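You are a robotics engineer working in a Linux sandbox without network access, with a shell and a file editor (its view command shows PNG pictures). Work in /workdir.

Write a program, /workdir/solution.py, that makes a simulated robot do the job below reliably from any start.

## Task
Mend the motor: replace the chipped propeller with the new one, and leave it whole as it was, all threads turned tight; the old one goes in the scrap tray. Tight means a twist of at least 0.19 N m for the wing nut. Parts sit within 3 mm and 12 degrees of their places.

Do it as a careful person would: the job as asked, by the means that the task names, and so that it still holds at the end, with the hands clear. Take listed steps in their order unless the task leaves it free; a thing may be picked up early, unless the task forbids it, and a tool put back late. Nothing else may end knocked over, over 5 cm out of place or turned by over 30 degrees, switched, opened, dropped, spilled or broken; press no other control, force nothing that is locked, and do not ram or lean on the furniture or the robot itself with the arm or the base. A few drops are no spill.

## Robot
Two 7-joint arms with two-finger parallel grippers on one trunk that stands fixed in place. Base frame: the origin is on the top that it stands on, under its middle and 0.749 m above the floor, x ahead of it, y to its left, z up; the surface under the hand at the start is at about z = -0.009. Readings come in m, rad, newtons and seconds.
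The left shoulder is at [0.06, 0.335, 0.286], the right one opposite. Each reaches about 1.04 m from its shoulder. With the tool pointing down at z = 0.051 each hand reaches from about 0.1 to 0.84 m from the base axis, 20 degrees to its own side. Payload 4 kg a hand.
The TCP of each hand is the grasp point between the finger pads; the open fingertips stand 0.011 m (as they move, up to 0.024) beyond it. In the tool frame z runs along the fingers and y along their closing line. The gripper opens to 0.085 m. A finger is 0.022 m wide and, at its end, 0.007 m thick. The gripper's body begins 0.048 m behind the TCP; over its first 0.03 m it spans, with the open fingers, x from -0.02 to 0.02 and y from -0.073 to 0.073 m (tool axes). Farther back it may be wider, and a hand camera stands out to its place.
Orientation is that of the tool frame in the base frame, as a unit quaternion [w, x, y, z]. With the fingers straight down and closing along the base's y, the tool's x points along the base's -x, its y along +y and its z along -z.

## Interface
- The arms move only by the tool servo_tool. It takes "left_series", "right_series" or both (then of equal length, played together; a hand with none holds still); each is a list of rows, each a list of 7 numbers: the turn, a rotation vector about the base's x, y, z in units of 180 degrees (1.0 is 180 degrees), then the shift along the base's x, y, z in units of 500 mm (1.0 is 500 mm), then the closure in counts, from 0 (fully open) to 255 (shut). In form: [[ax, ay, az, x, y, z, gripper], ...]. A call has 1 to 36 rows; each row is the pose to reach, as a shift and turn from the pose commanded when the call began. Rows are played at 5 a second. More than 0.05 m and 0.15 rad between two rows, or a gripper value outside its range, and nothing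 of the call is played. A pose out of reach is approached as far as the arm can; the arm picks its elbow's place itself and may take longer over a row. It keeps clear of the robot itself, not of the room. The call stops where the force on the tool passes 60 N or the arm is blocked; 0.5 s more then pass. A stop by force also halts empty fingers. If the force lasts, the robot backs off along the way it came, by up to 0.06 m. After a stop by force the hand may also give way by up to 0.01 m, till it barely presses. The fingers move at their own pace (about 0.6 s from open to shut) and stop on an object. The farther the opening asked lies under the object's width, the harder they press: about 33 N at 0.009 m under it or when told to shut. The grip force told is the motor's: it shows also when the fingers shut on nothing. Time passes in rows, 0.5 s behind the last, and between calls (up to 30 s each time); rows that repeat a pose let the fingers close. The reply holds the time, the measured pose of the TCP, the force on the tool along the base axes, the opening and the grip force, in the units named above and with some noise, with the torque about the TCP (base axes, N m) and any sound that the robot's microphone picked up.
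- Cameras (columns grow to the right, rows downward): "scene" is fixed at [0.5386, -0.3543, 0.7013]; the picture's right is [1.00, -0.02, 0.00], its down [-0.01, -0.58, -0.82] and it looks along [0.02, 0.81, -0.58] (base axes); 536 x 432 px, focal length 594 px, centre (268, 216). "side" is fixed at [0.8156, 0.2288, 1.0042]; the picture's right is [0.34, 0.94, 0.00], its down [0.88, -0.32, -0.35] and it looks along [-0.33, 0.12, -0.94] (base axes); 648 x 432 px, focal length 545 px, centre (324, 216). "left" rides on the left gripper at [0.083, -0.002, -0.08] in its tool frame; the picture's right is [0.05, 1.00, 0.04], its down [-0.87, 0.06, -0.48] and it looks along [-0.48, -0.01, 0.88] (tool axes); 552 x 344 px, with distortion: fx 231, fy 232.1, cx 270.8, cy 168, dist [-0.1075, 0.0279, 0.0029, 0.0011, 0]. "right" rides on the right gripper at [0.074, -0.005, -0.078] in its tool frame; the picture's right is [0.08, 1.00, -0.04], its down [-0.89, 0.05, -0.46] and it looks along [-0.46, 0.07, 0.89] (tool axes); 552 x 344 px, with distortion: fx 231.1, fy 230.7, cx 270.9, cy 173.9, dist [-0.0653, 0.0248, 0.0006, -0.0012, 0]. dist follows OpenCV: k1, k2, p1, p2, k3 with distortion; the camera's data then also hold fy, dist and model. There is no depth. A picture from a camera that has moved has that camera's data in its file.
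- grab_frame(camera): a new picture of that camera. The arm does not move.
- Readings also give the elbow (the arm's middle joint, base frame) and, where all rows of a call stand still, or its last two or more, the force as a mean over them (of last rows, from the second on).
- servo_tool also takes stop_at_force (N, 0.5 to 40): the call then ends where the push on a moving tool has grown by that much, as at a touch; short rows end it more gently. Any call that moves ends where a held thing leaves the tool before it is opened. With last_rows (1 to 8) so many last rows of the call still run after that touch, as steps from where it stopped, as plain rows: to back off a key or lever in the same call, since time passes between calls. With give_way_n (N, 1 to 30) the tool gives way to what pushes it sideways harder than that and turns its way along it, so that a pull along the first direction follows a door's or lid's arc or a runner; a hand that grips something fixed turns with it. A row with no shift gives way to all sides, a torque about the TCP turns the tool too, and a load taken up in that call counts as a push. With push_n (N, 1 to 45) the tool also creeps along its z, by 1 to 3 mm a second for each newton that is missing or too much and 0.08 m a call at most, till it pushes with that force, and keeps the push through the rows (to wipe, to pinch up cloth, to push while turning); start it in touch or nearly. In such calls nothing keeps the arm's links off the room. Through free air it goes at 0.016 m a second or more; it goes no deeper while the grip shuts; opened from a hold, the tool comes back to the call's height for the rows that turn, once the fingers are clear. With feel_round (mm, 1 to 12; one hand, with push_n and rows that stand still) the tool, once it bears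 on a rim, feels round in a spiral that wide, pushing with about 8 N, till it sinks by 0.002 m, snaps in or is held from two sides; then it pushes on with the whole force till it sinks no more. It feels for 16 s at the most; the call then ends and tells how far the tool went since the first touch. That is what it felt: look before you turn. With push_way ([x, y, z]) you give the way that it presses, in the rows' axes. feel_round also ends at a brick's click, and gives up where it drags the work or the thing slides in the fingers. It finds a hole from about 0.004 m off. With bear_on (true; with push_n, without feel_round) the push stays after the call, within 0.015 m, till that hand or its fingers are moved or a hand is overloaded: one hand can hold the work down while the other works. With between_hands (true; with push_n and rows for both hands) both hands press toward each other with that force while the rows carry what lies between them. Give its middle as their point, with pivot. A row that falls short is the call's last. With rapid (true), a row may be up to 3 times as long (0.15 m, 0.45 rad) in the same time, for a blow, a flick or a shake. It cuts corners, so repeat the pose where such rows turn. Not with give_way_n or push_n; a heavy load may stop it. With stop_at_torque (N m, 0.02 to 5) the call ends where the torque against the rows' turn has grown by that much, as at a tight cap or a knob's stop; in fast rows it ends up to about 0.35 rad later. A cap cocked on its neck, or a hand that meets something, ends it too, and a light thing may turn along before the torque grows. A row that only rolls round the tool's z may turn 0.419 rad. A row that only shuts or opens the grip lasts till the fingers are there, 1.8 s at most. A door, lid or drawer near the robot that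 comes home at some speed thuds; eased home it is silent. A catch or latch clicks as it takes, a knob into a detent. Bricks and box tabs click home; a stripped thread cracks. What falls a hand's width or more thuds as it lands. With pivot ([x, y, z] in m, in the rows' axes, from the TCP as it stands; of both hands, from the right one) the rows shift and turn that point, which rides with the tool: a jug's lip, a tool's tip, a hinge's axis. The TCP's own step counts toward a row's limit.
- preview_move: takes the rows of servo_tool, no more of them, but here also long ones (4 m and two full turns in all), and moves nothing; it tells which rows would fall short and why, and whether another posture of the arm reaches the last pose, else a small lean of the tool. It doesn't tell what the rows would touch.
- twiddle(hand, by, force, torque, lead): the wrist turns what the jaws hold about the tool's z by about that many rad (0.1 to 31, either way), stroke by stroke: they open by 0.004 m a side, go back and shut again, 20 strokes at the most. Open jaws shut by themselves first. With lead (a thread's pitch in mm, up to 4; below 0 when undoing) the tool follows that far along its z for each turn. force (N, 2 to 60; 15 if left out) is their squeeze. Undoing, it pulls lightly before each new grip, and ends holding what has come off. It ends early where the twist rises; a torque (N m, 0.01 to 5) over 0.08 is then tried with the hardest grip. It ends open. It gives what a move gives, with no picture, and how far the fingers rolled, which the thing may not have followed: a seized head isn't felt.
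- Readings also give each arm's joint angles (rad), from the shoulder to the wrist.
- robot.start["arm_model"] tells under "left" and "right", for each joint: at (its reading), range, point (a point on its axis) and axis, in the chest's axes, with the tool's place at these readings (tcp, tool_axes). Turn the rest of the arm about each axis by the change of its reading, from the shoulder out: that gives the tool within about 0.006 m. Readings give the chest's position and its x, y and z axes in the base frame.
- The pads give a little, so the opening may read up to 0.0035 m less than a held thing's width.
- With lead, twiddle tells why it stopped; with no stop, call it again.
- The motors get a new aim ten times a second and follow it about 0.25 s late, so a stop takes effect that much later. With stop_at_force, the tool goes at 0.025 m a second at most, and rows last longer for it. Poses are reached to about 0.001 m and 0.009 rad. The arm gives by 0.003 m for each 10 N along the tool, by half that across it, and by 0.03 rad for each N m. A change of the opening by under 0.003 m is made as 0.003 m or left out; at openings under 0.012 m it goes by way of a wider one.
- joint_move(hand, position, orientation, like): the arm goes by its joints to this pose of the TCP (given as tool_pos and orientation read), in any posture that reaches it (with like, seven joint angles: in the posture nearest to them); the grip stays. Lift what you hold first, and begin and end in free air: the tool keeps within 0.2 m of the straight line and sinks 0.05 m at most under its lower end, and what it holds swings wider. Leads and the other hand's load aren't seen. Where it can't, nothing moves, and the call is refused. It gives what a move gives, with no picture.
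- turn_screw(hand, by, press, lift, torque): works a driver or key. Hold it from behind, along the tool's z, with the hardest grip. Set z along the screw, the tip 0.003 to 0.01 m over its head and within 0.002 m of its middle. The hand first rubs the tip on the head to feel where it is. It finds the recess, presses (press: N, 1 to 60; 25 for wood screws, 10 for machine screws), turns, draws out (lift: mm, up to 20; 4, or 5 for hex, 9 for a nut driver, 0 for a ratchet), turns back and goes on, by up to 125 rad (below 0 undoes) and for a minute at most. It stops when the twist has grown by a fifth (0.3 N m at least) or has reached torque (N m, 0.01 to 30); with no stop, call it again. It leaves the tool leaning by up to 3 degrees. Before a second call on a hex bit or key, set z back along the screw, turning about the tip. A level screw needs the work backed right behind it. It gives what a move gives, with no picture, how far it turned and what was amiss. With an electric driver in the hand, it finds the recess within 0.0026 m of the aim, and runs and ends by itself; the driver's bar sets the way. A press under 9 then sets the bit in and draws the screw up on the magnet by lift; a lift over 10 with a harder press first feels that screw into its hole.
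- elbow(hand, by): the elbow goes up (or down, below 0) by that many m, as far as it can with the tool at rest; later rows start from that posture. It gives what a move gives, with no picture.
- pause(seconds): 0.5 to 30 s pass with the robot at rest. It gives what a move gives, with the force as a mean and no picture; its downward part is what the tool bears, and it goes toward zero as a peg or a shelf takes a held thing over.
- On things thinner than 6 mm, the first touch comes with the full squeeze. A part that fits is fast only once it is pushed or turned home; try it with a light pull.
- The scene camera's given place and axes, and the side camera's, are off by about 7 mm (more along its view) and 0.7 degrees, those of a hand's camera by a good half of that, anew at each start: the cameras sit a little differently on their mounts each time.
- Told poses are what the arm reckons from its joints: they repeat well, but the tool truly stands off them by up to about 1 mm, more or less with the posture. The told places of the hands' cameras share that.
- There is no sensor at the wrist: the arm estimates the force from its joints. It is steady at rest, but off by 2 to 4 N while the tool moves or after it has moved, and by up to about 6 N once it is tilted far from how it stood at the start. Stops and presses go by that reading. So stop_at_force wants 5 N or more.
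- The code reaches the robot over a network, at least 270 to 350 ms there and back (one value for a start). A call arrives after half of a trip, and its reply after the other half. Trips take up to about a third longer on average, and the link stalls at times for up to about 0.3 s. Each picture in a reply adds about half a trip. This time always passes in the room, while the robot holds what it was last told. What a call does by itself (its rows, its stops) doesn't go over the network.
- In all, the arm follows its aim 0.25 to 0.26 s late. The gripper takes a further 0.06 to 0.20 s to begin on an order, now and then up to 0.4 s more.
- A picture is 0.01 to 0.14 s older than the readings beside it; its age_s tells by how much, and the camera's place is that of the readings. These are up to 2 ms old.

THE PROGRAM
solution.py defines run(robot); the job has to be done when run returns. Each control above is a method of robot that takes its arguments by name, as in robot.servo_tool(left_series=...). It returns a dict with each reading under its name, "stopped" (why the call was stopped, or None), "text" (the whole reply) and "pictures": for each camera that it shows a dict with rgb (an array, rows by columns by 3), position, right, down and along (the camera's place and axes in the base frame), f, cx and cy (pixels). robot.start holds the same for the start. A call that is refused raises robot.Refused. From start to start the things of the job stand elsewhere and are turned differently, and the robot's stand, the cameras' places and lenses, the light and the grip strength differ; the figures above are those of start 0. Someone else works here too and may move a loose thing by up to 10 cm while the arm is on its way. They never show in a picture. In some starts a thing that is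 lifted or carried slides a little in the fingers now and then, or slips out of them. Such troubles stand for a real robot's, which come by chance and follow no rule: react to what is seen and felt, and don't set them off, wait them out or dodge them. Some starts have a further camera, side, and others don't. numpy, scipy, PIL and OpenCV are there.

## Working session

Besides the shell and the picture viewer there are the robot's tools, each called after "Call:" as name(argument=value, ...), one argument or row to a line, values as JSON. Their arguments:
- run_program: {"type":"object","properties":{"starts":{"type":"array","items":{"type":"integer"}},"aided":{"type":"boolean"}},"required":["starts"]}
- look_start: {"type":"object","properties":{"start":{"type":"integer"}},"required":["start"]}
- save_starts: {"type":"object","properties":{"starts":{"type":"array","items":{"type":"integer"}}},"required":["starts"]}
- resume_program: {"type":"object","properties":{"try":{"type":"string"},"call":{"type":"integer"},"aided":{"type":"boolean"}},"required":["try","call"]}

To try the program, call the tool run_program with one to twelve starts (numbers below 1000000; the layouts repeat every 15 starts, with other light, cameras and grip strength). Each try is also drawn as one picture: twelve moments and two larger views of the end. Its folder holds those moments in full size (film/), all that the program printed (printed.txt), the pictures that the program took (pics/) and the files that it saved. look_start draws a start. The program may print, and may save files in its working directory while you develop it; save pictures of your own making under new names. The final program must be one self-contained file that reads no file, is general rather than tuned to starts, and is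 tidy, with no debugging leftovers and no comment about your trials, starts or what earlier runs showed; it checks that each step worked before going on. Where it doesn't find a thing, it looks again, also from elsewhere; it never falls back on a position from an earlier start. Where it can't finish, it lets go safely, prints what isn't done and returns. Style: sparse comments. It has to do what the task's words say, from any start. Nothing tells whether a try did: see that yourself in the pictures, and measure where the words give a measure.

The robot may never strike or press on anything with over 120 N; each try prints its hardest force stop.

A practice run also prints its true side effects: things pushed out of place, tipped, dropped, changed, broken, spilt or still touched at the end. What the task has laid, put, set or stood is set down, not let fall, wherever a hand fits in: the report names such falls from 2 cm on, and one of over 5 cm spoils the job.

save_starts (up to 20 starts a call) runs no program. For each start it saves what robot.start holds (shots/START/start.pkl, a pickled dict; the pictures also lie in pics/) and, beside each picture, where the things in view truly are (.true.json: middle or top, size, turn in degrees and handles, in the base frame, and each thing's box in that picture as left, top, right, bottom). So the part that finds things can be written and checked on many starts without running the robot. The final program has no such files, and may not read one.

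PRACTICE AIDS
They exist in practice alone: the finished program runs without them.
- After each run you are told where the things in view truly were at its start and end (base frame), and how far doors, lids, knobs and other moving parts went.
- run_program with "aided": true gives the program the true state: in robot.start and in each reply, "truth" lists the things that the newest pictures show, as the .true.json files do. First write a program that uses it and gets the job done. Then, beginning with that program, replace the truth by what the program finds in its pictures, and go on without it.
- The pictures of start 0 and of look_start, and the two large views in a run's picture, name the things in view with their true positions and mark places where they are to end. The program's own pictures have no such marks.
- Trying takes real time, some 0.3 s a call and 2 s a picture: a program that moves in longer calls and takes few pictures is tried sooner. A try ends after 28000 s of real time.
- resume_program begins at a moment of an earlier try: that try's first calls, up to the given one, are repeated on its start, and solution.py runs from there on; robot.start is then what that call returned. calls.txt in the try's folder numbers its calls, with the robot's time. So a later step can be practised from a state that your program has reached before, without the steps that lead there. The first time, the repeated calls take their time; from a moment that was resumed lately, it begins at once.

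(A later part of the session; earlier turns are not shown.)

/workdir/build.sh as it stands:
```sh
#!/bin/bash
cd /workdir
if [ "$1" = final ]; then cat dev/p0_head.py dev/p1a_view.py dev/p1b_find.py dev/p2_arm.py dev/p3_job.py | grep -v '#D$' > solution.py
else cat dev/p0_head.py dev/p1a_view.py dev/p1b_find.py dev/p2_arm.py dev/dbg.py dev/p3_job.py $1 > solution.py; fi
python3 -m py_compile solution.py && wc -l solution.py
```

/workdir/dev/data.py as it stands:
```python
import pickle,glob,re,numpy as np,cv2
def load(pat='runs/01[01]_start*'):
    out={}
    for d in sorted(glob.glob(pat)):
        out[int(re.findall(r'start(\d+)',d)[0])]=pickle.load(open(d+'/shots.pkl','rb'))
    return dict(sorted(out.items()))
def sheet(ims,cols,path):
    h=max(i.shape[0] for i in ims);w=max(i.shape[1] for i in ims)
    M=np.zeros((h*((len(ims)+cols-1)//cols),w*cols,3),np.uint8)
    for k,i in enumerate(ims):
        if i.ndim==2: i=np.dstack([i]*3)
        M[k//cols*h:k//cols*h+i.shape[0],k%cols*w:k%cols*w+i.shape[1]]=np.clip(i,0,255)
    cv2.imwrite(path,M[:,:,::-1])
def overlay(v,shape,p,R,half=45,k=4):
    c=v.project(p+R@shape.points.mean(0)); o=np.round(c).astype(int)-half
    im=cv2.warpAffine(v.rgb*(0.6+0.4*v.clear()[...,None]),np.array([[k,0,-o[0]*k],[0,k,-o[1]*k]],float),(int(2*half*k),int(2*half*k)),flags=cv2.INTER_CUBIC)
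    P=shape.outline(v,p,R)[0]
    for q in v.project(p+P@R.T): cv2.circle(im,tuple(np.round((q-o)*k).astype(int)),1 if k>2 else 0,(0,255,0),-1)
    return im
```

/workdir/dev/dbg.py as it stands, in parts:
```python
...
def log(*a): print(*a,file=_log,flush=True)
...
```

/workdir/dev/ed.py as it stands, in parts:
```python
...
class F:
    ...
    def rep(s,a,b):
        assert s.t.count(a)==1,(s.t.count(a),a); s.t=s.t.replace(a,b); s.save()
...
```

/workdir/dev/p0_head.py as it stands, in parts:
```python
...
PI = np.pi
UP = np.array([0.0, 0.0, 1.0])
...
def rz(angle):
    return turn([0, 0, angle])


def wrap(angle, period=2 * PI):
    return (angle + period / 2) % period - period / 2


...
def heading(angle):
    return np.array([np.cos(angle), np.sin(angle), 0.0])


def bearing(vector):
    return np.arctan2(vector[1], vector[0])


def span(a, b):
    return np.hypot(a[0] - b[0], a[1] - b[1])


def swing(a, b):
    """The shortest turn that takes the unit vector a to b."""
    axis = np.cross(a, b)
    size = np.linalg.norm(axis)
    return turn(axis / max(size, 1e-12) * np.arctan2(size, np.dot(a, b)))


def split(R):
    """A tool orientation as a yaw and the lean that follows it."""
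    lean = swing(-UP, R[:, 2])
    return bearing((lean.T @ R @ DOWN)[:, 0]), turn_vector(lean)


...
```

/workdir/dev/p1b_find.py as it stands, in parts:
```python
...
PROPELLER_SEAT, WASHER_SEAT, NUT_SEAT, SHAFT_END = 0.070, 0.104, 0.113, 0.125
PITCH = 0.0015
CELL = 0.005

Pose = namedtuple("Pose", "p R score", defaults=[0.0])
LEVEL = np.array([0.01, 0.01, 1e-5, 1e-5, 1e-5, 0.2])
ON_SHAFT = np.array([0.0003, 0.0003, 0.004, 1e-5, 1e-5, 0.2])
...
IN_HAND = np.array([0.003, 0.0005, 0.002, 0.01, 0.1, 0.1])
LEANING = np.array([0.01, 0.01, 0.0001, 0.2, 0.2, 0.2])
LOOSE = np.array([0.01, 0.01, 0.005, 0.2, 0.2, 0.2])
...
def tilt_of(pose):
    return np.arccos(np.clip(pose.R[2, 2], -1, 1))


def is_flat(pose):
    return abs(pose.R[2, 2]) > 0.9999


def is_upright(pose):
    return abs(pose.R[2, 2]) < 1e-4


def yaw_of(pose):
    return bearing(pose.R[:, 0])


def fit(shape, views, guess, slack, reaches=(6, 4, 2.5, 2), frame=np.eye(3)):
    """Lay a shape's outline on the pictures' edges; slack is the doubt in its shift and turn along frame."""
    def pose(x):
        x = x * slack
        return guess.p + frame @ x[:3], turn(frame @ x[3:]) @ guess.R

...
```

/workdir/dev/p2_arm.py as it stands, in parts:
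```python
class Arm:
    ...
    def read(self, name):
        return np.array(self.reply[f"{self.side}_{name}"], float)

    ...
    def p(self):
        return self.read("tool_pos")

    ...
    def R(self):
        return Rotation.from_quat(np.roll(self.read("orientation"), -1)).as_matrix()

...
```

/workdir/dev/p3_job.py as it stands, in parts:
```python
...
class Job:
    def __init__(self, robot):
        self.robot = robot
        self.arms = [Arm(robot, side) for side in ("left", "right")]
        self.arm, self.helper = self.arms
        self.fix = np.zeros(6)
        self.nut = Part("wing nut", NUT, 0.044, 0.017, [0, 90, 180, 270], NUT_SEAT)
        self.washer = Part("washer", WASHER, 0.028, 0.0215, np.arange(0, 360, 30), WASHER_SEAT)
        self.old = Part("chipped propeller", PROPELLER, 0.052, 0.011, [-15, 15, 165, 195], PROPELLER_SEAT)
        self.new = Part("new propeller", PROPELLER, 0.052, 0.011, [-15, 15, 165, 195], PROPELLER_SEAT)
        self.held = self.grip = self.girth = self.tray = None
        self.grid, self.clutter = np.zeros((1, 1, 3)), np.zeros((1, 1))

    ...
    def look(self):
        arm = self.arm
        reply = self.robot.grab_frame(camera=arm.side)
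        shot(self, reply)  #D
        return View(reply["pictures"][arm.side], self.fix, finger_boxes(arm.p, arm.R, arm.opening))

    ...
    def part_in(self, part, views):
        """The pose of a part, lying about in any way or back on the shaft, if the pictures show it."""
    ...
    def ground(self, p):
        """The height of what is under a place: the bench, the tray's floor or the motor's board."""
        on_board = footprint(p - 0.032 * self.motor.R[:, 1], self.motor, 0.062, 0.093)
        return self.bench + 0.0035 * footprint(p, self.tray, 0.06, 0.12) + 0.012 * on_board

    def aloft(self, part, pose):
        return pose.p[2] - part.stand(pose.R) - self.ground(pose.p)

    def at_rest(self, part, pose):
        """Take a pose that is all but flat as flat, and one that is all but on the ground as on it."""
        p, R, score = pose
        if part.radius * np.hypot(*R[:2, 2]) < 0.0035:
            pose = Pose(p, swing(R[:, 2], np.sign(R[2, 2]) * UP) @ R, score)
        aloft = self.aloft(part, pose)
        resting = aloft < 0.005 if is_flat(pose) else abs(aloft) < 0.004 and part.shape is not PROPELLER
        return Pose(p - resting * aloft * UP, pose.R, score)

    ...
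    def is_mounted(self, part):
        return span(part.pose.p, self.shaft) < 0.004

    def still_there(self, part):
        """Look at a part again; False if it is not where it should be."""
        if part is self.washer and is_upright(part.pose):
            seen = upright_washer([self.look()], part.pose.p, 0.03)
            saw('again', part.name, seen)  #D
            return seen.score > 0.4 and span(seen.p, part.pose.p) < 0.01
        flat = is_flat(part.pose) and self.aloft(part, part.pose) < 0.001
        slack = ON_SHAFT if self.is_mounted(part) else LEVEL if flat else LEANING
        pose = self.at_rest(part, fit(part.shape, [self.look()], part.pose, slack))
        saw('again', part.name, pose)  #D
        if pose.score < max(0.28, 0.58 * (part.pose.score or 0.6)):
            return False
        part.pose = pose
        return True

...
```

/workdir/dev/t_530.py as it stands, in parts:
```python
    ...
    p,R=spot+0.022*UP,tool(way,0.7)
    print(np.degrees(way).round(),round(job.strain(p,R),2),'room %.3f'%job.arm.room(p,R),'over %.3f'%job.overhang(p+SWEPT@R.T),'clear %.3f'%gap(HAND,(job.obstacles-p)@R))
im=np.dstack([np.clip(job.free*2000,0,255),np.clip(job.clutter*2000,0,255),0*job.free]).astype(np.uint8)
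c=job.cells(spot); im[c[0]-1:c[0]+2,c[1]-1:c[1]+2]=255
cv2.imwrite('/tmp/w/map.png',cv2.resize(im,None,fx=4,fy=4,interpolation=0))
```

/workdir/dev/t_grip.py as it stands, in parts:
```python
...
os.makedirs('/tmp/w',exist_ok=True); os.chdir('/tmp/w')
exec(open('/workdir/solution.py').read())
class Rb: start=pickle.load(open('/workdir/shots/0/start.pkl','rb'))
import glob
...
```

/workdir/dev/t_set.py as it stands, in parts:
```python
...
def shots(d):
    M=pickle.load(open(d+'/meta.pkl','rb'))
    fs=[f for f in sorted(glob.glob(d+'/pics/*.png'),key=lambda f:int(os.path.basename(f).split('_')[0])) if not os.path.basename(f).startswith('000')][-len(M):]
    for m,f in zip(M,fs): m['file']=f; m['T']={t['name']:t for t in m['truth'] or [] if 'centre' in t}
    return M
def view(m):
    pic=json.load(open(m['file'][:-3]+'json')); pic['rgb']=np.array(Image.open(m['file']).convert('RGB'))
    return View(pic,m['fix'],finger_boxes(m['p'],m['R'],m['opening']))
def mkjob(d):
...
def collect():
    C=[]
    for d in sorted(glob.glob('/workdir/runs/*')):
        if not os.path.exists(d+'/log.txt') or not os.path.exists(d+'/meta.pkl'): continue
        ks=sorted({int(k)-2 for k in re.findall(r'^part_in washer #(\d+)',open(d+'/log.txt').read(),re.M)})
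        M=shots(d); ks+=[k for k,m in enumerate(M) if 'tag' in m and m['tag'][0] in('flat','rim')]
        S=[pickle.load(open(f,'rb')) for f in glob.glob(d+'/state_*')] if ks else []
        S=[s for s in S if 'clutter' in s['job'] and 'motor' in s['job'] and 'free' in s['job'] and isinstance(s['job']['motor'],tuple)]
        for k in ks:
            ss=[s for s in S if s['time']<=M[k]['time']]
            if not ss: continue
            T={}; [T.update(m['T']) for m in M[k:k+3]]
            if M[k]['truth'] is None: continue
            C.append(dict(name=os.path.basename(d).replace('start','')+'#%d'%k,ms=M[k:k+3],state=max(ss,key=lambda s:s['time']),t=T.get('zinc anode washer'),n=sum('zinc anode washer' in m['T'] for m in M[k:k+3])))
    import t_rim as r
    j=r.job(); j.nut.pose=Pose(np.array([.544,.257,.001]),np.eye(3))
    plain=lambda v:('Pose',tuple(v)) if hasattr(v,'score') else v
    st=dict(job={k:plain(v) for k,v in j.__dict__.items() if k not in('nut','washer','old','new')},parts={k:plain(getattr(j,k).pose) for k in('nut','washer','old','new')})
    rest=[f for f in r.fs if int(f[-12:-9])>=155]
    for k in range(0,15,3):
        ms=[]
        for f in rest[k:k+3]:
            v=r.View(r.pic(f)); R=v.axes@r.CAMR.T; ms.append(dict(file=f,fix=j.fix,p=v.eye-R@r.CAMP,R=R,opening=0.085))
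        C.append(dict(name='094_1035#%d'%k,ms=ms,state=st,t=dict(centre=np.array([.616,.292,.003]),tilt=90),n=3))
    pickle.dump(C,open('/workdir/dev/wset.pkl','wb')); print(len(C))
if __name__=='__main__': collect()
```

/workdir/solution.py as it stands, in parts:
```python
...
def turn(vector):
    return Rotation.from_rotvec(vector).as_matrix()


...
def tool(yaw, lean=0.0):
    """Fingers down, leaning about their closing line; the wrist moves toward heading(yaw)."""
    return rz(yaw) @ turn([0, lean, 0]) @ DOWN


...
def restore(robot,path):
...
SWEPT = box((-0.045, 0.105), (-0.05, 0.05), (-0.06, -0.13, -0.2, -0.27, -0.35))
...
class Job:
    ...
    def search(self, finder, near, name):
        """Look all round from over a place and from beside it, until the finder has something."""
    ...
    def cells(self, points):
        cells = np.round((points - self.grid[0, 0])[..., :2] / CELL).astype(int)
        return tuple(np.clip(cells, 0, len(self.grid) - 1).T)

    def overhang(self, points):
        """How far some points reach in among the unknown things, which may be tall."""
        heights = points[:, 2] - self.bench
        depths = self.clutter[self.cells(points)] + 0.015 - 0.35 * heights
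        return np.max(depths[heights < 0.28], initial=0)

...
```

```bash
cd /workdir && cp dev/p3_job.py dev/p3_job.bak8 && cp dev/p1b_find.py dev/p1b_find.bak8 && cat > dev/t_ns3.py <<'EOF'
from t_set import *
from multiprocessing import Pool
def collect():
    C=[]
    for d in sorted(glob.glob('/workdir/runs/*')):
        if not os.path.exists(d+'/log.txt') or not os.path.exists(d+'/meta.pkl') or int(os.path.basename(d)[:3])<63: continue
        L=open(d+'/log.txt').read()
        ks=sorted({int(k) for k in re.findall(r'^part_in wing nut #(\d+)',L,re.M)}); ag={int(k) for k in re.findall(r'^again wing nut #(\d+)',L,re.M)}
        if not ks: continue
        M=shots(d)
        S=[pickle.load(open(f,'rb')) for f in glob.glob(d+'/state_*')]
        S=[s for s in S if 'clutter' in s['job'] and 'motor' in s['job'] and 'free' in s['job'] and isinstance(s['job']['motor'],tuple)]
        for k in ks:
            ss=[s for s in S if s['time']<=M[k]['time']]
            if not ss or M[k]['truth'] is None: continue
            T={}; [T.update(m['T']) for m in M[k-2:k+1]]
            t=T.get('wing nut')
            if not t or t['centre'][2]<-0.1: continue
            n=0
            while n<4 and k+n+1 in ag: n+=1
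            C.append(dict(name=os.path.basename(d).replace('start','')+'#%d'%k,ms=M[k-2:k+1+n],state=max(ss,key=lambda s:s['time']),t=t))
    pickle.dump(C,open('/workdir/dev/nset.pkl','wb')); print(len(C))
if not os.path.exists('/workdir/dev/nset.pkl'): collect()
C=pickle.load(open('/workdir/dev/nset.pkl','rb'))
def one(i):
    c=C[i]; j=mkjob(c['state']); vs=[view(m) for m in c['ms']]; t=c['t']
    def err(f,t): return '%.1f/%.1f y%.0f t%.0f r%.0f s%.2f'%(span(f.p,t['centre'])*1e3,(f.p[2]-t['centre'][2])*1e3,np.degrees(wrap(yaw_of(f)-np.radians(t['yaw'] or 0),PI)),np.degrees(tilt_of(f)),np.degrees(np.arcsin(f.R[2,0])),f.score)
    f=j.nut.pose=j.part_in(j.nut,vs[:3])
    s='%-12s T%d '%(c['name'],t['tilt'])
    if not f: return s+'MISS z%.0f'%((t['centre'][2]-j.bench)*1e3),None
    s+=err(f,t)
    for v,m in zip(vs[3:],c['ms'][3:]):
        j.look=lambda: v; t=m['T'].get('wing nut',t)
        if not j.still_there(j.nut): s+=' | LOST'; return s,None
        if v is vs[-1]: s+=' | '+err(j.nut.pose,t)
    return s,np.linalg.norm(j.nut.pose.p-t['centre'])*1e3
if __name__=='__main__':
    seen={}; idx=[]
    for i,c in enumerate(C):
        key=(c['name'].split('#')[0],tuple(np.round(np.array(c['t']['centre'][:2])/0.04)))
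        if 20<c['t']['tilt']<170 and seen.setdefault(key,0)<2: idx.append(i); seen[key]+=1
    with Pool(2) as p: R=p.map(one,idx,1)
    print('\n'.join(r[0] for r in R)); e=[r[1] for r in R if r[1] is not None]
    print(len(R),len(e),np.mean(e),np.percentile(e,[50,90]))
EOF
time python3 dev/t_ns3.py > /tmp/ns_old.txt; cat /tmp/ns_old.txt
```

```text
265
063_420#49   T85 MISS z11
063_420#52   T85 1.3/0.1 y0 t87 r19 s0.57 | LOST
063_422#45   T90 1.0/0.3 y-1 t90 r20 s0.57 | 4.1/0.3 y-5 t89 r23 s0.49
063_422#51   T90 0.2/1.3 y-1 t91 r26 s0.59 | 4.0/0.2 y-5 t90 r23 s0.50
063_424#87   T90 0.5/1.6 y-0 t93 r24 s0.62 | LOST
063_424#93   T90 1.1/2.7 y-2 t93 r27 s0.59 | 4.3/2.8 y6 t79 r20 s0.37
063_424#104  T143 0.5/0.3 y-1 t142 r-2 s0.83 | 0.5/0.2 y-0 t143 r0 s0.82
063_427#82   T143 0.2/0.5 y0 t145 r0 s0.81 | 0.1/0.8 y-1 t141 r-0 s0.67
063_427#106  T90 1.1/2.3 y2 t95 r27 s0.63 | LOST
063_427#112  T90 0.5/0.9 y0 t95 r20 s0.63
063_431#22   T90 0.7/2.3 y-0 t87 r26 s0.62 | 1.2/3.5 y-1 t74 r21 s0.46
063_431#28   T90 1.2/2.3 y1 t88 r26 s0.62 | 1.5/3.3 y-1 t76 r21 s0.45
063_431#140  T90 1.3/2.2 y2 t90 r-26 s0.60 | 0.9/1.2 y-0 t90 r-20 s0.75
063_432#18   T143 1.6/0.5 y0 t143 r-1 s0.86 | 1.1/0.4 y2 t146 r1 s0.71
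069_428#32   T90 0.3/0.7 y0 t90 r-20 s0.60 | 0.2/1.0 y1 t88 r-21 s0.60
081_440#73   T90 0.8/-0.3 y1 t90 r-20 s0.77 | 2.4/-0.0 y-1 t92 r-23 s0.51
081_446#22   T82 0.9/1.0 y0 t82 r28 s0.71 | 3.2/1.0 y-1 t89 r21 s0.57
081_446#28   T90 0.5/0.4 y1 t91 r25 s0.75 | 2.1/0.9 y0 t89 r20 s0.66
081_448#98   T90 0.5/1.0 y-1 t89 r19 s0.75 | 0.6/0.8 y-1 t90 r21 s0.77
081_449#22   T90 0.5/1.8 y1 t89 r26 s0.68 | 2.9/2.5 y0 t80 r20 s0.48
081_449#28   T90 0.7/1.7 y-0 t90 r26 s0.66 | 3.2/2.5 y0 t80 r20 s0.45
092_496#21   T90 1.5/2.2 y-2 t90 r26 s0.63 | 1.0/3.5 y-2 t87 r30 s0.58
093_503#60   T90 MISS z10
093_503#63   T90 0.7/1.1 y-1 t92 r-19 s0.83 | 0.3/1.2 y-1 t88 r-20 s0.77
103_522#71   T90 MISS z9
103_522#74   T90 MISS z9
103_523#130  T90 0.9/0.5 y-1 t88 r25 s0.65 | 1.0/1.8 y-3 t78 r25 s0.48
103_523#135  T90 0.5/0.8 y-1 t93 r25 s0.65 | 0.4/2.4 y2 t73 r17 s0.51
103_524#259  T90 0.9/2.2 y1 t90 r28 s0.64 | 4.8/1.4 y-1 t86 r21 s0.59
103_524#265  T90 1.5/1.8 y1 t90 r27 s0.62
103_524#325  T90 1.2/1.4 y-0 t91 r25 s0.64 | 0.6/0.9 y0 t89 r20 s0.71
103_524#336  T90 1.1/0.9 y-0 t93 r-18 s0.63
103_525#50   T90 2.2/-0.3 y0 t91 r-20 s0.66 | 0.7/-0.3 y1 t90 r-18 s0.73
103_526#59   T90 1.5/0.6 y-0 t90 r19 s0.69 | 2.0/1.8 y1 t89 r27 s0.63
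103_526#71   T90 0.4/0.7 y-0 t91 r-20 s0.74 | 0.9/0.7 y-0 t92 r-19 s0.81
103_526#75   T90 0.5/0.6 y-0 t90 r-20 s0.79 | 0.6/0.8 y-0 t93 r-20 s0.80
103_526#118  T90 1.6/0.6 y-0 t90 r-20 s0.78 | 2.2/0.8 y0 t89 r-20 s0.78
103_527#42   T90 1.7/1.0 y-2 t91 r26 s0.67 | 1.0/0.3 y-1 t89 r22 s0.66
103_527#47   T90 1.9/2.1 y0 t96 r27 s0.63 | 2.2/4.3 y0 t97 r34 s0.58
103_527#99   T89 MISS z11
103_527#102  T89 0.7/1.0 y-0 t89 r-26 s0.59 | 1.1/0.1 y-1 t90 r-21 s0.71
103_527#134  T90 0.8/0.2 y-0 t89 r20 s0.64 | 1.6/2.4 y1 t75 r19 s0.48
103_528#54   T90 0.5/0.8 y0 t91 r-20 s0.74 | 0.5/1.1 y1 t97 r-19 s0.60
103_528#65   T90 0.4/0.7 y-1 t90 r-19 s0.77 | 0.8/0.8 y-0 t89 r-20 s0.77
103_528#99   T90 MISS z10
103_528#102  T90 1.4/1.6 y1 t93 r24 s0.60 | 1.5/0.9 y1 t89 r20 s0.45
103_530#77   T90 1.2/0.6 y-0 t89 r-21 s0.86 | 1.2/0.6 y0 t89 r-20 s0.69
103_531#75   T90 1.3/2.4 y-0 t90 r-27 s0.60 | 1.8/3.0 y-1 t89 r-28 s0.54
103_531#81   T90 1.3/2.5 y2 t91 r-26 s0.62 | 1.6/3.5 y1 t87 r-29 s0.56
103_531#126  T90 0.5/1.4 y1 t90 r-19 s0.64 | 1.4/4.1 y1 t83 r-30 s0.55
103_531#133  T90 0.7/1.5 y0 t91 r-18 s0.61
103_531#157  T90 0.2/1.5 y0 t90 r-18 s0.63 | 0.8/1.4 y0 t90 r-21 s0.69
103_531#163  T90 MISS z9
103_531#166  T90 1.4/1.6 y1 t93 r15 s0.74 | 1.0/1.5 y-0 t90 r20 s0.72
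103_532#60   T90 0.7/0.8 y0 t90 r20 s0.85 | 1.1/0.8 y1 t91 r20 s0.78
103_532#77   T90 1.5/0.8 y-1 t91 r-2 s0.62
56 46 2.3038750710890206 [1.76909967 4.05782491]
real	3m4.199s
user	5m57.048s
sys	0m0.752s
```

```bash
cd /workdir/dev && cat ed.py && cat > _e.py <<'EOF'
from ed import F
f=F('p3_job.py')
f.rep('''        """Take a pose that is all but flat as flat, and one that is all but on the ground as on it."""
        p, R, score = pose
        if part.radius * np.hypot(*R[:2, 2]) < 0.0035:
            pose = Pose(p, swing(R[:, 2], np.sign(R[2, 2]) * UP) @ R, score)
''','''        """Take a pose that is all but flat, on its side or on the ground as truly so."""
        p, R, score = pose
        if part.radius * np.hypot(*R[:2, 2]) < 0.0035:
            pose = Pose(p, swing(R[:, 2], np.sign(R[2, 2]) * UP) @ R, score)
        elif part is self.nut and abs(R[2, 2]) < 0.3 and p[2] < self.ground(p) + 0.015:
            roll = wrap(PI / 2 - bearing(R[2]), PI)
            R = swing(R[:, 2], heading(bearing(R[:, 2]))) @ R @ rz(np.clip(roll, -WING_DOWN, WING_DOWN) - roll)
            pose = Pose(p, R, score)
''')
f.rep('''        flat = is_flat(part.pose) and self.aloft(part, part.pose) < 0.001
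        slack = ON_SHAFT if self.is_mounted(part) else LEVEL if flat else LEANING
        pose = self.at_rest(part, fit(part.shape, [self.look()], part.pose, slack))
''','''        flat = is_flat(part.pose) and self.aloft(part, part.pose) < 0.001
        slack = ON_SHAFT if self.is_mounted(part) else LEVEL if flat else ROLLED if is_upright(part.pose) else LEANING
        pose = self.at_rest(part, fit(part.shape, [self.look()], part.pose, slack, frame=rz(yaw_of(part.pose))))
''')
g=F('p1b_find.py')
g.rep('''LEANING = np.array(''','''ROLLED = np.array([0.01, 0.01, 1e-5, 1e-5, 0.2, 0.2])
LEANING = np.array(''')
g.rep('''PITCH = 0.0015
''','''# How far the nut rolls on its side until a wing touches the ground.
WING_DOWN = 0.35
PITCH = 0.0015
''')
EOF
python3 _e.py; cd ..; time python3 dev/t_ns3.py > /tmp/ns_new.txt; cat /tmp/ns_new.txt
```

```text
import re
class F:
    def __init__(s,p): s.p='/workdir/dev/'+p; s.t=open(s.p).read()
    def rep(s,a,b):
        assert s.t.count(a)==1,(s.t.count(a),a); s.t=s.t.replace(a,b); s.save()
    def method(s,name,new,ind='    '):
        m=re.search(r'^%sdef %s\(.*?(?=^%s[^ \n]|^[^ \n]|\Z)'%(ind,name,ind),s.t,re.S|re.M); assert m,name
        tail='\n'*(len(m.group(0))-len(m.group(0).rstrip('\n')))
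        s.t=s.t[:m.start()]+(new.strip('\n')+tail if new else '')+s.t[m.end():]; s.save()
    def func(s,name,new): s.method(name,new,'')
    def save(s): open(s.p,'w').write(s.t)
063_420#49   T85 MISS z11
063_420#52   T85 1.3/-0.5 y-1 t90 r19 s0.57 | LOST
063_422#45   T90 1.0/0.2 y-1 t90 r20 s0.57 | 1.3/0.2 y-2 t90 r20 s0.59
063_422#51   T90 0.2/0.2 y-0 t90 r20 s0.59 | 0.9/0.2 y-2 t90 r20 s0.59
063_424#87   T90 0.5/1.0 y1 t90 r20 s0.62 | 1.4/1.0 y-1 t90 r20 s0.70
063_424#93   T90 1.1/1.0 y0 t90 r20 s0.59 | 1.4/1.0 y-0 t90 r20 s0.68
063_424#104  T143 0.5/0.3 y-1 t142 r-2 s0.83 | 0.5/0.2 y-0 t143 r0 s0.82
063_427#82   T143 0.2/0.5 y0 t145 r0 s0.81 | 0.1/0.8 y-1 t141 r-0 s0.67
063_427#106  T90 1.1/0.5 y4 t90 r20 s0.63 | 1.2/0.5 y-1 t90 r20 s0.75
063_427#112  T90 0.5/0.5 y2 t90 r20 s0.63
063_431#22   T90 0.7/1.2 y-2 t90 r20 s0.62 | 1.2/1.2 y-1 t90 r20 s0.71
063_431#28   T90 1.2/1.2 y-0 t90 r20 s0.62 | 0.8/1.2 y-0 t90 r20 s0.73
063_431#140  T90 1.3/1.2 y2 t90 r-20 s0.60 | 0.9/1.2 y-0 t90 r-20 s0.75
063_432#18   T143 1.6/0.5 y0 t143 r-1 s0.86 | 1.1/0.4 y2 t146 r1 s0.71
069_428#32   T90 0.3/0.7 y-0 t90 r-20 s0.60 | 0.5/0.7 y3 t90 r-20 s0.58
081_440#73   T90 0.8/-0.3 y1 t90 r-20 s0.77 | 1.2/-0.3 y1 t90 r-20 s0.78
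081_446#22   T82 0.9/-1.2 y-4 t90 r20 s0.71 | 1.5/0.8 y-0 t90 r20 s0.72
081_446#28   T90 0.5/-0.2 y1 t90 r20 s0.75 | 1.5/0.8 y0 t90 r20 s0.69
081_448#98   T90 0.5/0.8 y-1 t90 r19 s0.75 | 0.7/0.8 y-1 t90 r20 s0.77
081_449#22   T90 0.5/1.0 y-0 t90 r20 s0.68 | 0.9/1.0 y-0 t90 r20 s0.76
081_449#28   T90 0.7/1.0 y-0 t90 r20 s0.66 | 0.8/1.0 y-1 t90 r20 s0.77
092_496#21   T90 1.5/1.3 y-2 t90 r20 s0.63 | 0.3/1.3 y-1 t90 r20 s0.67
093_503#60   T90 MISS z10
093_503#63   T90 0.7/0.9 y-2 t90 r-19 s0.83 | 0.3/0.9 y-0 t90 r-20 s0.73
103_522#71   T90 MISS z9
103_522#74   T90 MISS z9
103_523#130  T90 0.9/-0.1 y-1 t90 r20 s0.65 | 0.5/-0.1 y0 t90 r19 s0.68
103_523#135  T90 0.5/-0.1 y1 t90 r20 s0.65 | 0.8/-0.1 y1 t90 r19 s0.61
103_524#259  T90 0.9/0.7 y1 t90 r20 s0.64 | 0.4/0.7 y-1 t90 r20 s0.76
103_524#265  T90 1.5/0.7 y1 t90 r20 s0.62
103_524#325  T90 1.2/0.7 y0 t90 r20 s0.64 | 0.5/0.7 y-1 t90 r20 s0.70
103_524#336  T90 1.1/0.7 y-1 t90 r-18 s0.63
103_525#50   T90 2.2/-0.3 y-0 t90 r-20 s0.66 | 0.7/-0.3 y1 t90 r-18 s0.73
103_526#59   T90 1.5/0.6 y-0 t90 r19 s0.69 | 1.9/0.5 y1 t90 r20 s0.66
103_526#71   T90 0.4/0.5 y0 t90 r-20 s0.74 | 0.9/0.6 y0 t90 r-19 s0.74
103_526#75   T90 0.5/0.6 y-0 t90 r-20 s0.79 | 0.6/0.6 y0 t90 r-19 s0.79
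103_526#118  T90 1.6/0.6 y-0 t90 r-20 s0.78 | 2.1/0.5 y1 t90 r-20 s0.75
103_527#42   T90 1.7/0.1 y-2 t90 r20 s0.67 | 0.2/0.1 y-0 t90 r20 s0.74
103_527#47   T90 1.9/0.1 y-3 t90 r20 s0.63 | 1.8/0.1 y0 t90 r20 s0.57
103_527#99   T89 MISS z11
103_527#102  T89 0.7/0.1 y0 t90 r-20 s0.59 | 1.0/0.1 y-1 t90 r-20 s0.70
103_527#134  T90 0.8/0.1 y-1 t90 r20 s0.64 | 0.7/0.1 y1 t90 r19 s0.70
103_528#54   T90 0.5/0.7 y0 t90 r-20 s0.74 | 0.3/0.7 y-1 t90 r-20 s0.71
103_528#65   T90 0.4/0.7 y-1 t90 r-19 s0.77 | 0.8/0.7 y-0 t90 r-20 s0.76
103_528#99   T90 MISS z10
103_528#102  T90 1.4/0.7 y2 t90 r20 s0.60 | 1.3/0.7 y1 t90 r20 s0.46
103_530#77   T90 1.2/0.5 y0 t90 r-20 s0.86 | 1.2/0.5 y1 t90 r-20 s0.68
103_531#75   T90 1.3/1.4 y-0 t90 r-20 s0.60 | 1.6/1.4 y-1 t90 r-20 s0.55
103_531#81   T90 1.3/1.4 y2 t90 r-20 s0.62 | 1.5/1.4 y-1 t90 r-20 s0.56
103_531#126  T90 0.5/1.4 y1 t90 r-19 s0.64 | 1.1/1.4 y-1 t90 r-20 s0.59
103_531#133  T90 0.7/1.4 y0 t90 r-18 s0.61
103_531#157  T90 0.2/1.4 y-0 t90 r-18 s0.63 | 0.6/1.4 y-0 t90 r-20 s0.70
103_531#163  T90 MISS z9
103_531#166  T90 1.4/1.4 y2 t90 r15 s0.74 | 1.0/1.4 y-0 t90 r20 s0.72
103_532#60   T90 0.7/0.8 y1 t90 r20 s0.85 | 1.1/0.8 y0 t90 r20 s0.77
103_532#77   T90 1.5/0.8 y-1 t90 r-2 s0.62
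56 48 1.2832958781627248 [1.32590647 1.78232197]
real	3m28.278s
user	6m47.867s
sys	0m0.452s
```

```bash
cd /workdir && ./build.sh && cat > dev/t_wall.py <<'EOF'
import sys,os,glob,re
os.makedirs('/tmp/w',exist_ok=True); os.chdir('/tmp/w')
exec(open('/workdir/solution.py').read())
class Rb: start=pickle.load(open('/workdir/shots/0/start.pkl','rb'))
ims=[]
for d in sorted(glob.glob('/workdir/runs/*')):
    if not os.path.exists(d+'/log.txt'): continue
    L=[l for l in open(d+'/log.txt') if 'outside' in l or 'leant' in l]
    if not L: continue
    print(os.path.basename(d),len(L))
    try: job=restore(Rb,sorted(glob.glob(d+'/state_*'))[0]); job.clutter[0,1]; job.motor.R
    except Exception as e: print('   no state'); continue
    l=L[0]; m=re.search(r'p \[(.*?)\] .* yaw (\S+) .* lean \[(.*?)\]',l)
    p=np.array(m.group(1).split(),float); R=turn(np.radians([*map(float,m.group(3).split()),0]))@tool(np.radians(float(m.group(2))))
    W=p+SWEPT@R.T
    print('   ',l.strip()[:110],l[-150:].strip()[:110]); print('    hand %.2f'%job.arm.hand,'clutter',job.clutter[job.cells(W)].reshape(4,5).max(0).round(3),'over %.3f'%job.overhang(W),'out',(span(p-0.3*R[:,2],job.arm.shoulder)-span(p,job.arm.shoulder)).round(2))
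    im=np.dstack([np.clip(job.free*2000,0,255),np.clip(job.clutter*2000+60*(job.clutter>0),0,255),0*job.free]).astype(np.uint8)
    for q,c in [(p,255),(job.shaft,(0,255,255))]+[(w,(0,0,255)) for w in W]:
        k=job.cells(q); im[k[0]-1:k[0]+1,k[1]-1:k[1]+1]=c
    ims.append(cv2.resize(im,None,fx=2,fy=2,interpolation=0))
cv2.imwrite('/tmp/w/map.png',np.hstack(ims[-4:]))
EOF
python3 dev/t_wall.py
```

```text
1590 solution.py
020_start11 1
   no state
029_start118 1
   no state
047_start356 1
    go t=309.4 p [ 0.3863 -0.494   0.2157] err [0. 0. 0.] yaw -90.8 roll 2.02 lean [ 0.6 47.3] F [ 0.8 -0.3  0.6]  ed (forearm on something outside); the commanded pose is now the measured one ['the right forearm leant on som
    hand 0.31 clutter [0.025 0.074 0.09  0.09  0.091] over 0.000 out 0.21
070_start429 2
    go t=616.3 p [0.5711 0.4341 0.1885] err [0. 0. 0.] yaw 75.4 roll -2.03 lean [-36.5  17.2] F [-0.4  0.7 -0.9] M se is now the measured one ['the left forearm leant on something, up to 50 N', 'hardest press of base, trunk o
    hand 0.31 clutter [-0.117 -0.074 -0.032  0.011  0.06 ] over 0.000 out 0.13
081_start442 1
    go t=848.5 p [0.7455 0.5511 0.2248] err [0. 0. 0.] yaw -157.8 roll 0.08 lean [-30.6 -38.8] F [-2.3 -1.2  1.1]  0.0454 stopped in row 25 (left hand): the arm was blocked (hand on something outside); the commanded pose is n
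    hand 0.31 clutter [0.056 0.046 0.046 0.039 0.035] over 0.000 out -0.1
100_start429 2
    go t=554.5 p [0.5533 0.4331 0.1814] err [0. 0. 0.] yaw 74.1 roll -2.06 lean [-36.2  18. ] F [ 0.1 -0.4 -0.6] M se is now the measured one ['the left forearm leant on something, up to 36 N', 'hardest press of base, trunk o
    hand 0.31 clutter [-0.13  -0.088 -0.047 -0.005  0.046] over 0.000 out 0.14
103_start531 2
    go t=1773.6 p [ 0.2347 -0.8074  0.1506] err [0.5 1.4 0.5] yaw 114.8 roll 0.09 lean [29.9 14. ] F [-1.6  1.3 -0 err [0.5 1.4 0.5] yaw 114.8 roll 0.09 lean [29.9 14. ] F [-1.6  1.3 -0.5] Mz -0.27 open 0.0564  ['the right fo
    hand 0.31 clutter [-0.041 -0.005  0.035  0.07   0.08 ] over 0.000 out 0.16
103_start532 2
    go t=731.3 p [0.4985 0.6834 0.1799] err [0. 0. 0.] yaw -140.8 roll 0.01 lean [-14.8  15.1] F [ 1.1 -1.6 -0.2]  se is now the measured one ['the left forearm leant on something, up to 66 N', 'hardest press of base, trunk o
    hand 0.31 clutter [0.032 0.025 0.045 0.057 0.085] over 0.000 out 0.11
```

View /tmp/w/map.png

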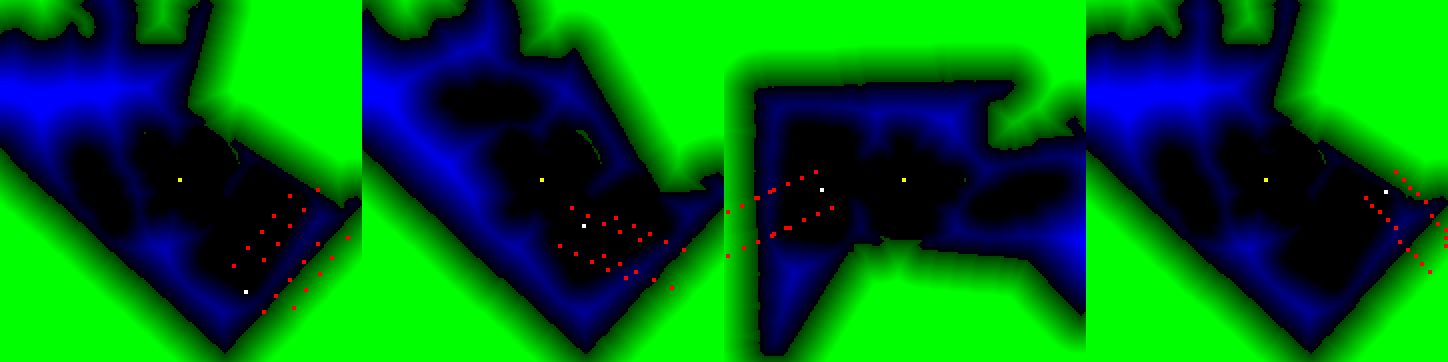

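```bash
cd /workdir && for s in 524 527; do echo == $s; awk '/STATE put_wing nut/{exit} {print}' runs/103_start$s/log.txt | grep -E "== |STATE|part_in|again|BLOCKED|DROPPED|regard" | grep -v "score 0.00" | cut -c1-140 | tail -16; done
```

```text
== 524
part_in washer #222 [0.293  0.4883 0.0069] yaw 35.1 tilt 90.0 score 0.35 ERR [-155.    25.3  -48.1] yaw -41.9 tilt 180
part_in washer #225 [0.4608 0.4576 0.0253] yaw 12.0 tilt 21.2 score 0.49 ERR [ 12.8  -5.4 -29.7] yaw -65.0 tilt 180
part_in washer #225 [0.4416 0.4848 0.0189] yaw 47.4 tilt 90.0 score 0.68 ERR [ -6.4  21.8 -36.1] yaw -29.6 tilt 180
== take washer
again washer #226 [0.4576 0.4621 0.0189] yaw -69.0 tilt 90.0 score 0.68 ERR [  9.6  -0.9 -36.1] yaw 34.0 tilt 180
STATE drop1588 t=1588.6 [-1.6    1.098 -1.953  1.785  0.892  1.508  0.391]
part_in washer #229 [0.3736 0.7302 0.0018] yaw 2.6 tilt 21.0 score 0.49 ERR [-74.4 267.2 -53.2] yaw -74.4 tilt 180
part_in washer #229 [0.4926 0.4235 0.0189] yaw -40.9 tilt 90.0 score 0.28 ERR [ 44.6 -39.5 -36.1] yaw 62.1 tilt 180
part_in washer #232 [0.453  0.4576 0.0288] yaw 22.4 tilt 0.0 score 0.51 ERR [  5.   -5.4 -26.2] yaw -54.6 tilt 180
part_in washer #232 [0.4898 0.4255 0.0189] yaw -40.6 tilt 90.0 score 0.38 ERR [ 41.8 -37.5 -36.1] yaw 62.4 tilt 180
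part_in washer #235 [0.3245 0.6999 0.0096] yaw 2.0 tilt 19.4 score 0.53 ERR [-123.5  236.9  -45.4] yaw -75.0 tilt 180
part_in washer #235 [0.4644 0.4464 0.0189] yaw -38.6 tilt 90.0 score 0.32 ERR [ 16.4 -16.6 -36.1] yaw 64.4 tilt 180
part_in washer #238 [ 0.4646  0.4136 -0.0095] yaw -3.7 tilt 18.9 score 0.54 ERR [ 16.6 -49.4 -64.5] yaw -80.7 tilt 180
part_in washer #238 [0.2922 0.4879 0.0069] yaw 39.2 tilt 90.0 score 0.39 ERR [-155.8   24.9  -48.1] yaw -37.8 tilt 180
part_in washer #241 [0.4618 0.4576 0.0273] yaw 4.4 tilt 19.7 score 0.51 ERR [ 13.8  -5.4 -27.7] yaw -72.6 tilt 180
part_in washer #241 [0.4421 0.4843 0.0189] yaw 44.4 tilt 90.0 score 0.68 ERR [ -5.9  21.3 -36.1] yaw -32.6 tilt 180
== 527
== take washer
== put washer
   DROPPED t=218.9 p [0.3928 0.5494 0.1728] err [-0.7 -0.3 -0.5] yaw -146.8 roll -0.00 lean [ 0.2 -0.2] F [-1.4  1.  -0.3] Mz -0.07 open 0.0
STATE drop220 t=220.3 [ 0.22   0.602  1.211  1.901 -0.639  1.094  0.67 ]
part_in washer #21 [0.4282 0.5006 0.0127] yaw 6.3 tilt 24.4 score 0.38 ERR [ 34.2 -49.4 -41.3] yaw -38.7 tilt 0
part_in washer #21 [0.2599 0.5688 0.0053] yaw 43.6 tilt 90.0 score 0.22 ERR [-134.1   18.8  -48.7] yaw -1.4 tilt 0
part_in washer #24 [0.2865 0.8916 0.002 ] yaw 4.5 tilt 32.0 score 0.55 ERR [-107.5  341.6  -52. ] yaw -40.5 tilt 0
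part_in washer #24 [0.2494 0.5582 0.0053] yaw 52.1 tilt 90.0 score 0.21 ERR [-144.6    8.2  -48.7] yaw 7.1 tilt 0
part_in washer #27 [ 0.4681  0.3054 -0.0054] yaw 1.8 tilt 32.9 score 0.51 ERR [  74.1 -244.6  -59.4] yaw -43.2 tilt 0
part_in washer #27 [0.451  0.5523 0.0173] yaw -58.0 tilt 90.0 score 0.23 ERR [ 57.    2.3 -36.7] yaw 77.0 tilt 0
part_in washer #30 [0.3871 0.5173 0.0092] yaw -6.1 tilt 37.6 score 0.56 ERR [ -6.9 -32.7 -44.8] yaw -51.1 tilt 0
part_in washer #30 [0.1956 0.4994 0.0053] yaw 47.0 tilt 90.0 score 0.12 ERR [-198.4  -50.6  -48.7] yaw 2.0 tilt 0
part_in washer #33 [0.4069 0.554  0.0284] yaw -4.9 tilt 0.0 score 0.48 ERR [ 12.9   4.  -25.6] yaw -49.9 tilt 0
part_in washer #33 [0.378  0.5344 0.0173] yaw 38.6 tilt 90.0 score 0.52 ERR [-16.  -15.6 -36.7] yaw -6.4 tilt 0
part_in washer #36 [0.3826 0.5764 0.0064] yaw -0.7 tilt 22.0 score 0.49 ERR [-11.4  26.4 -47.6] yaw -45.7 tilt 0
part_in washer #36 [0.4438 0.5448 0.0173] yaw -64.4 tilt 90.0 score 0.16 ERR [ 49.8  -5.2 -36.7] yaw 70.6 tilt 0
```

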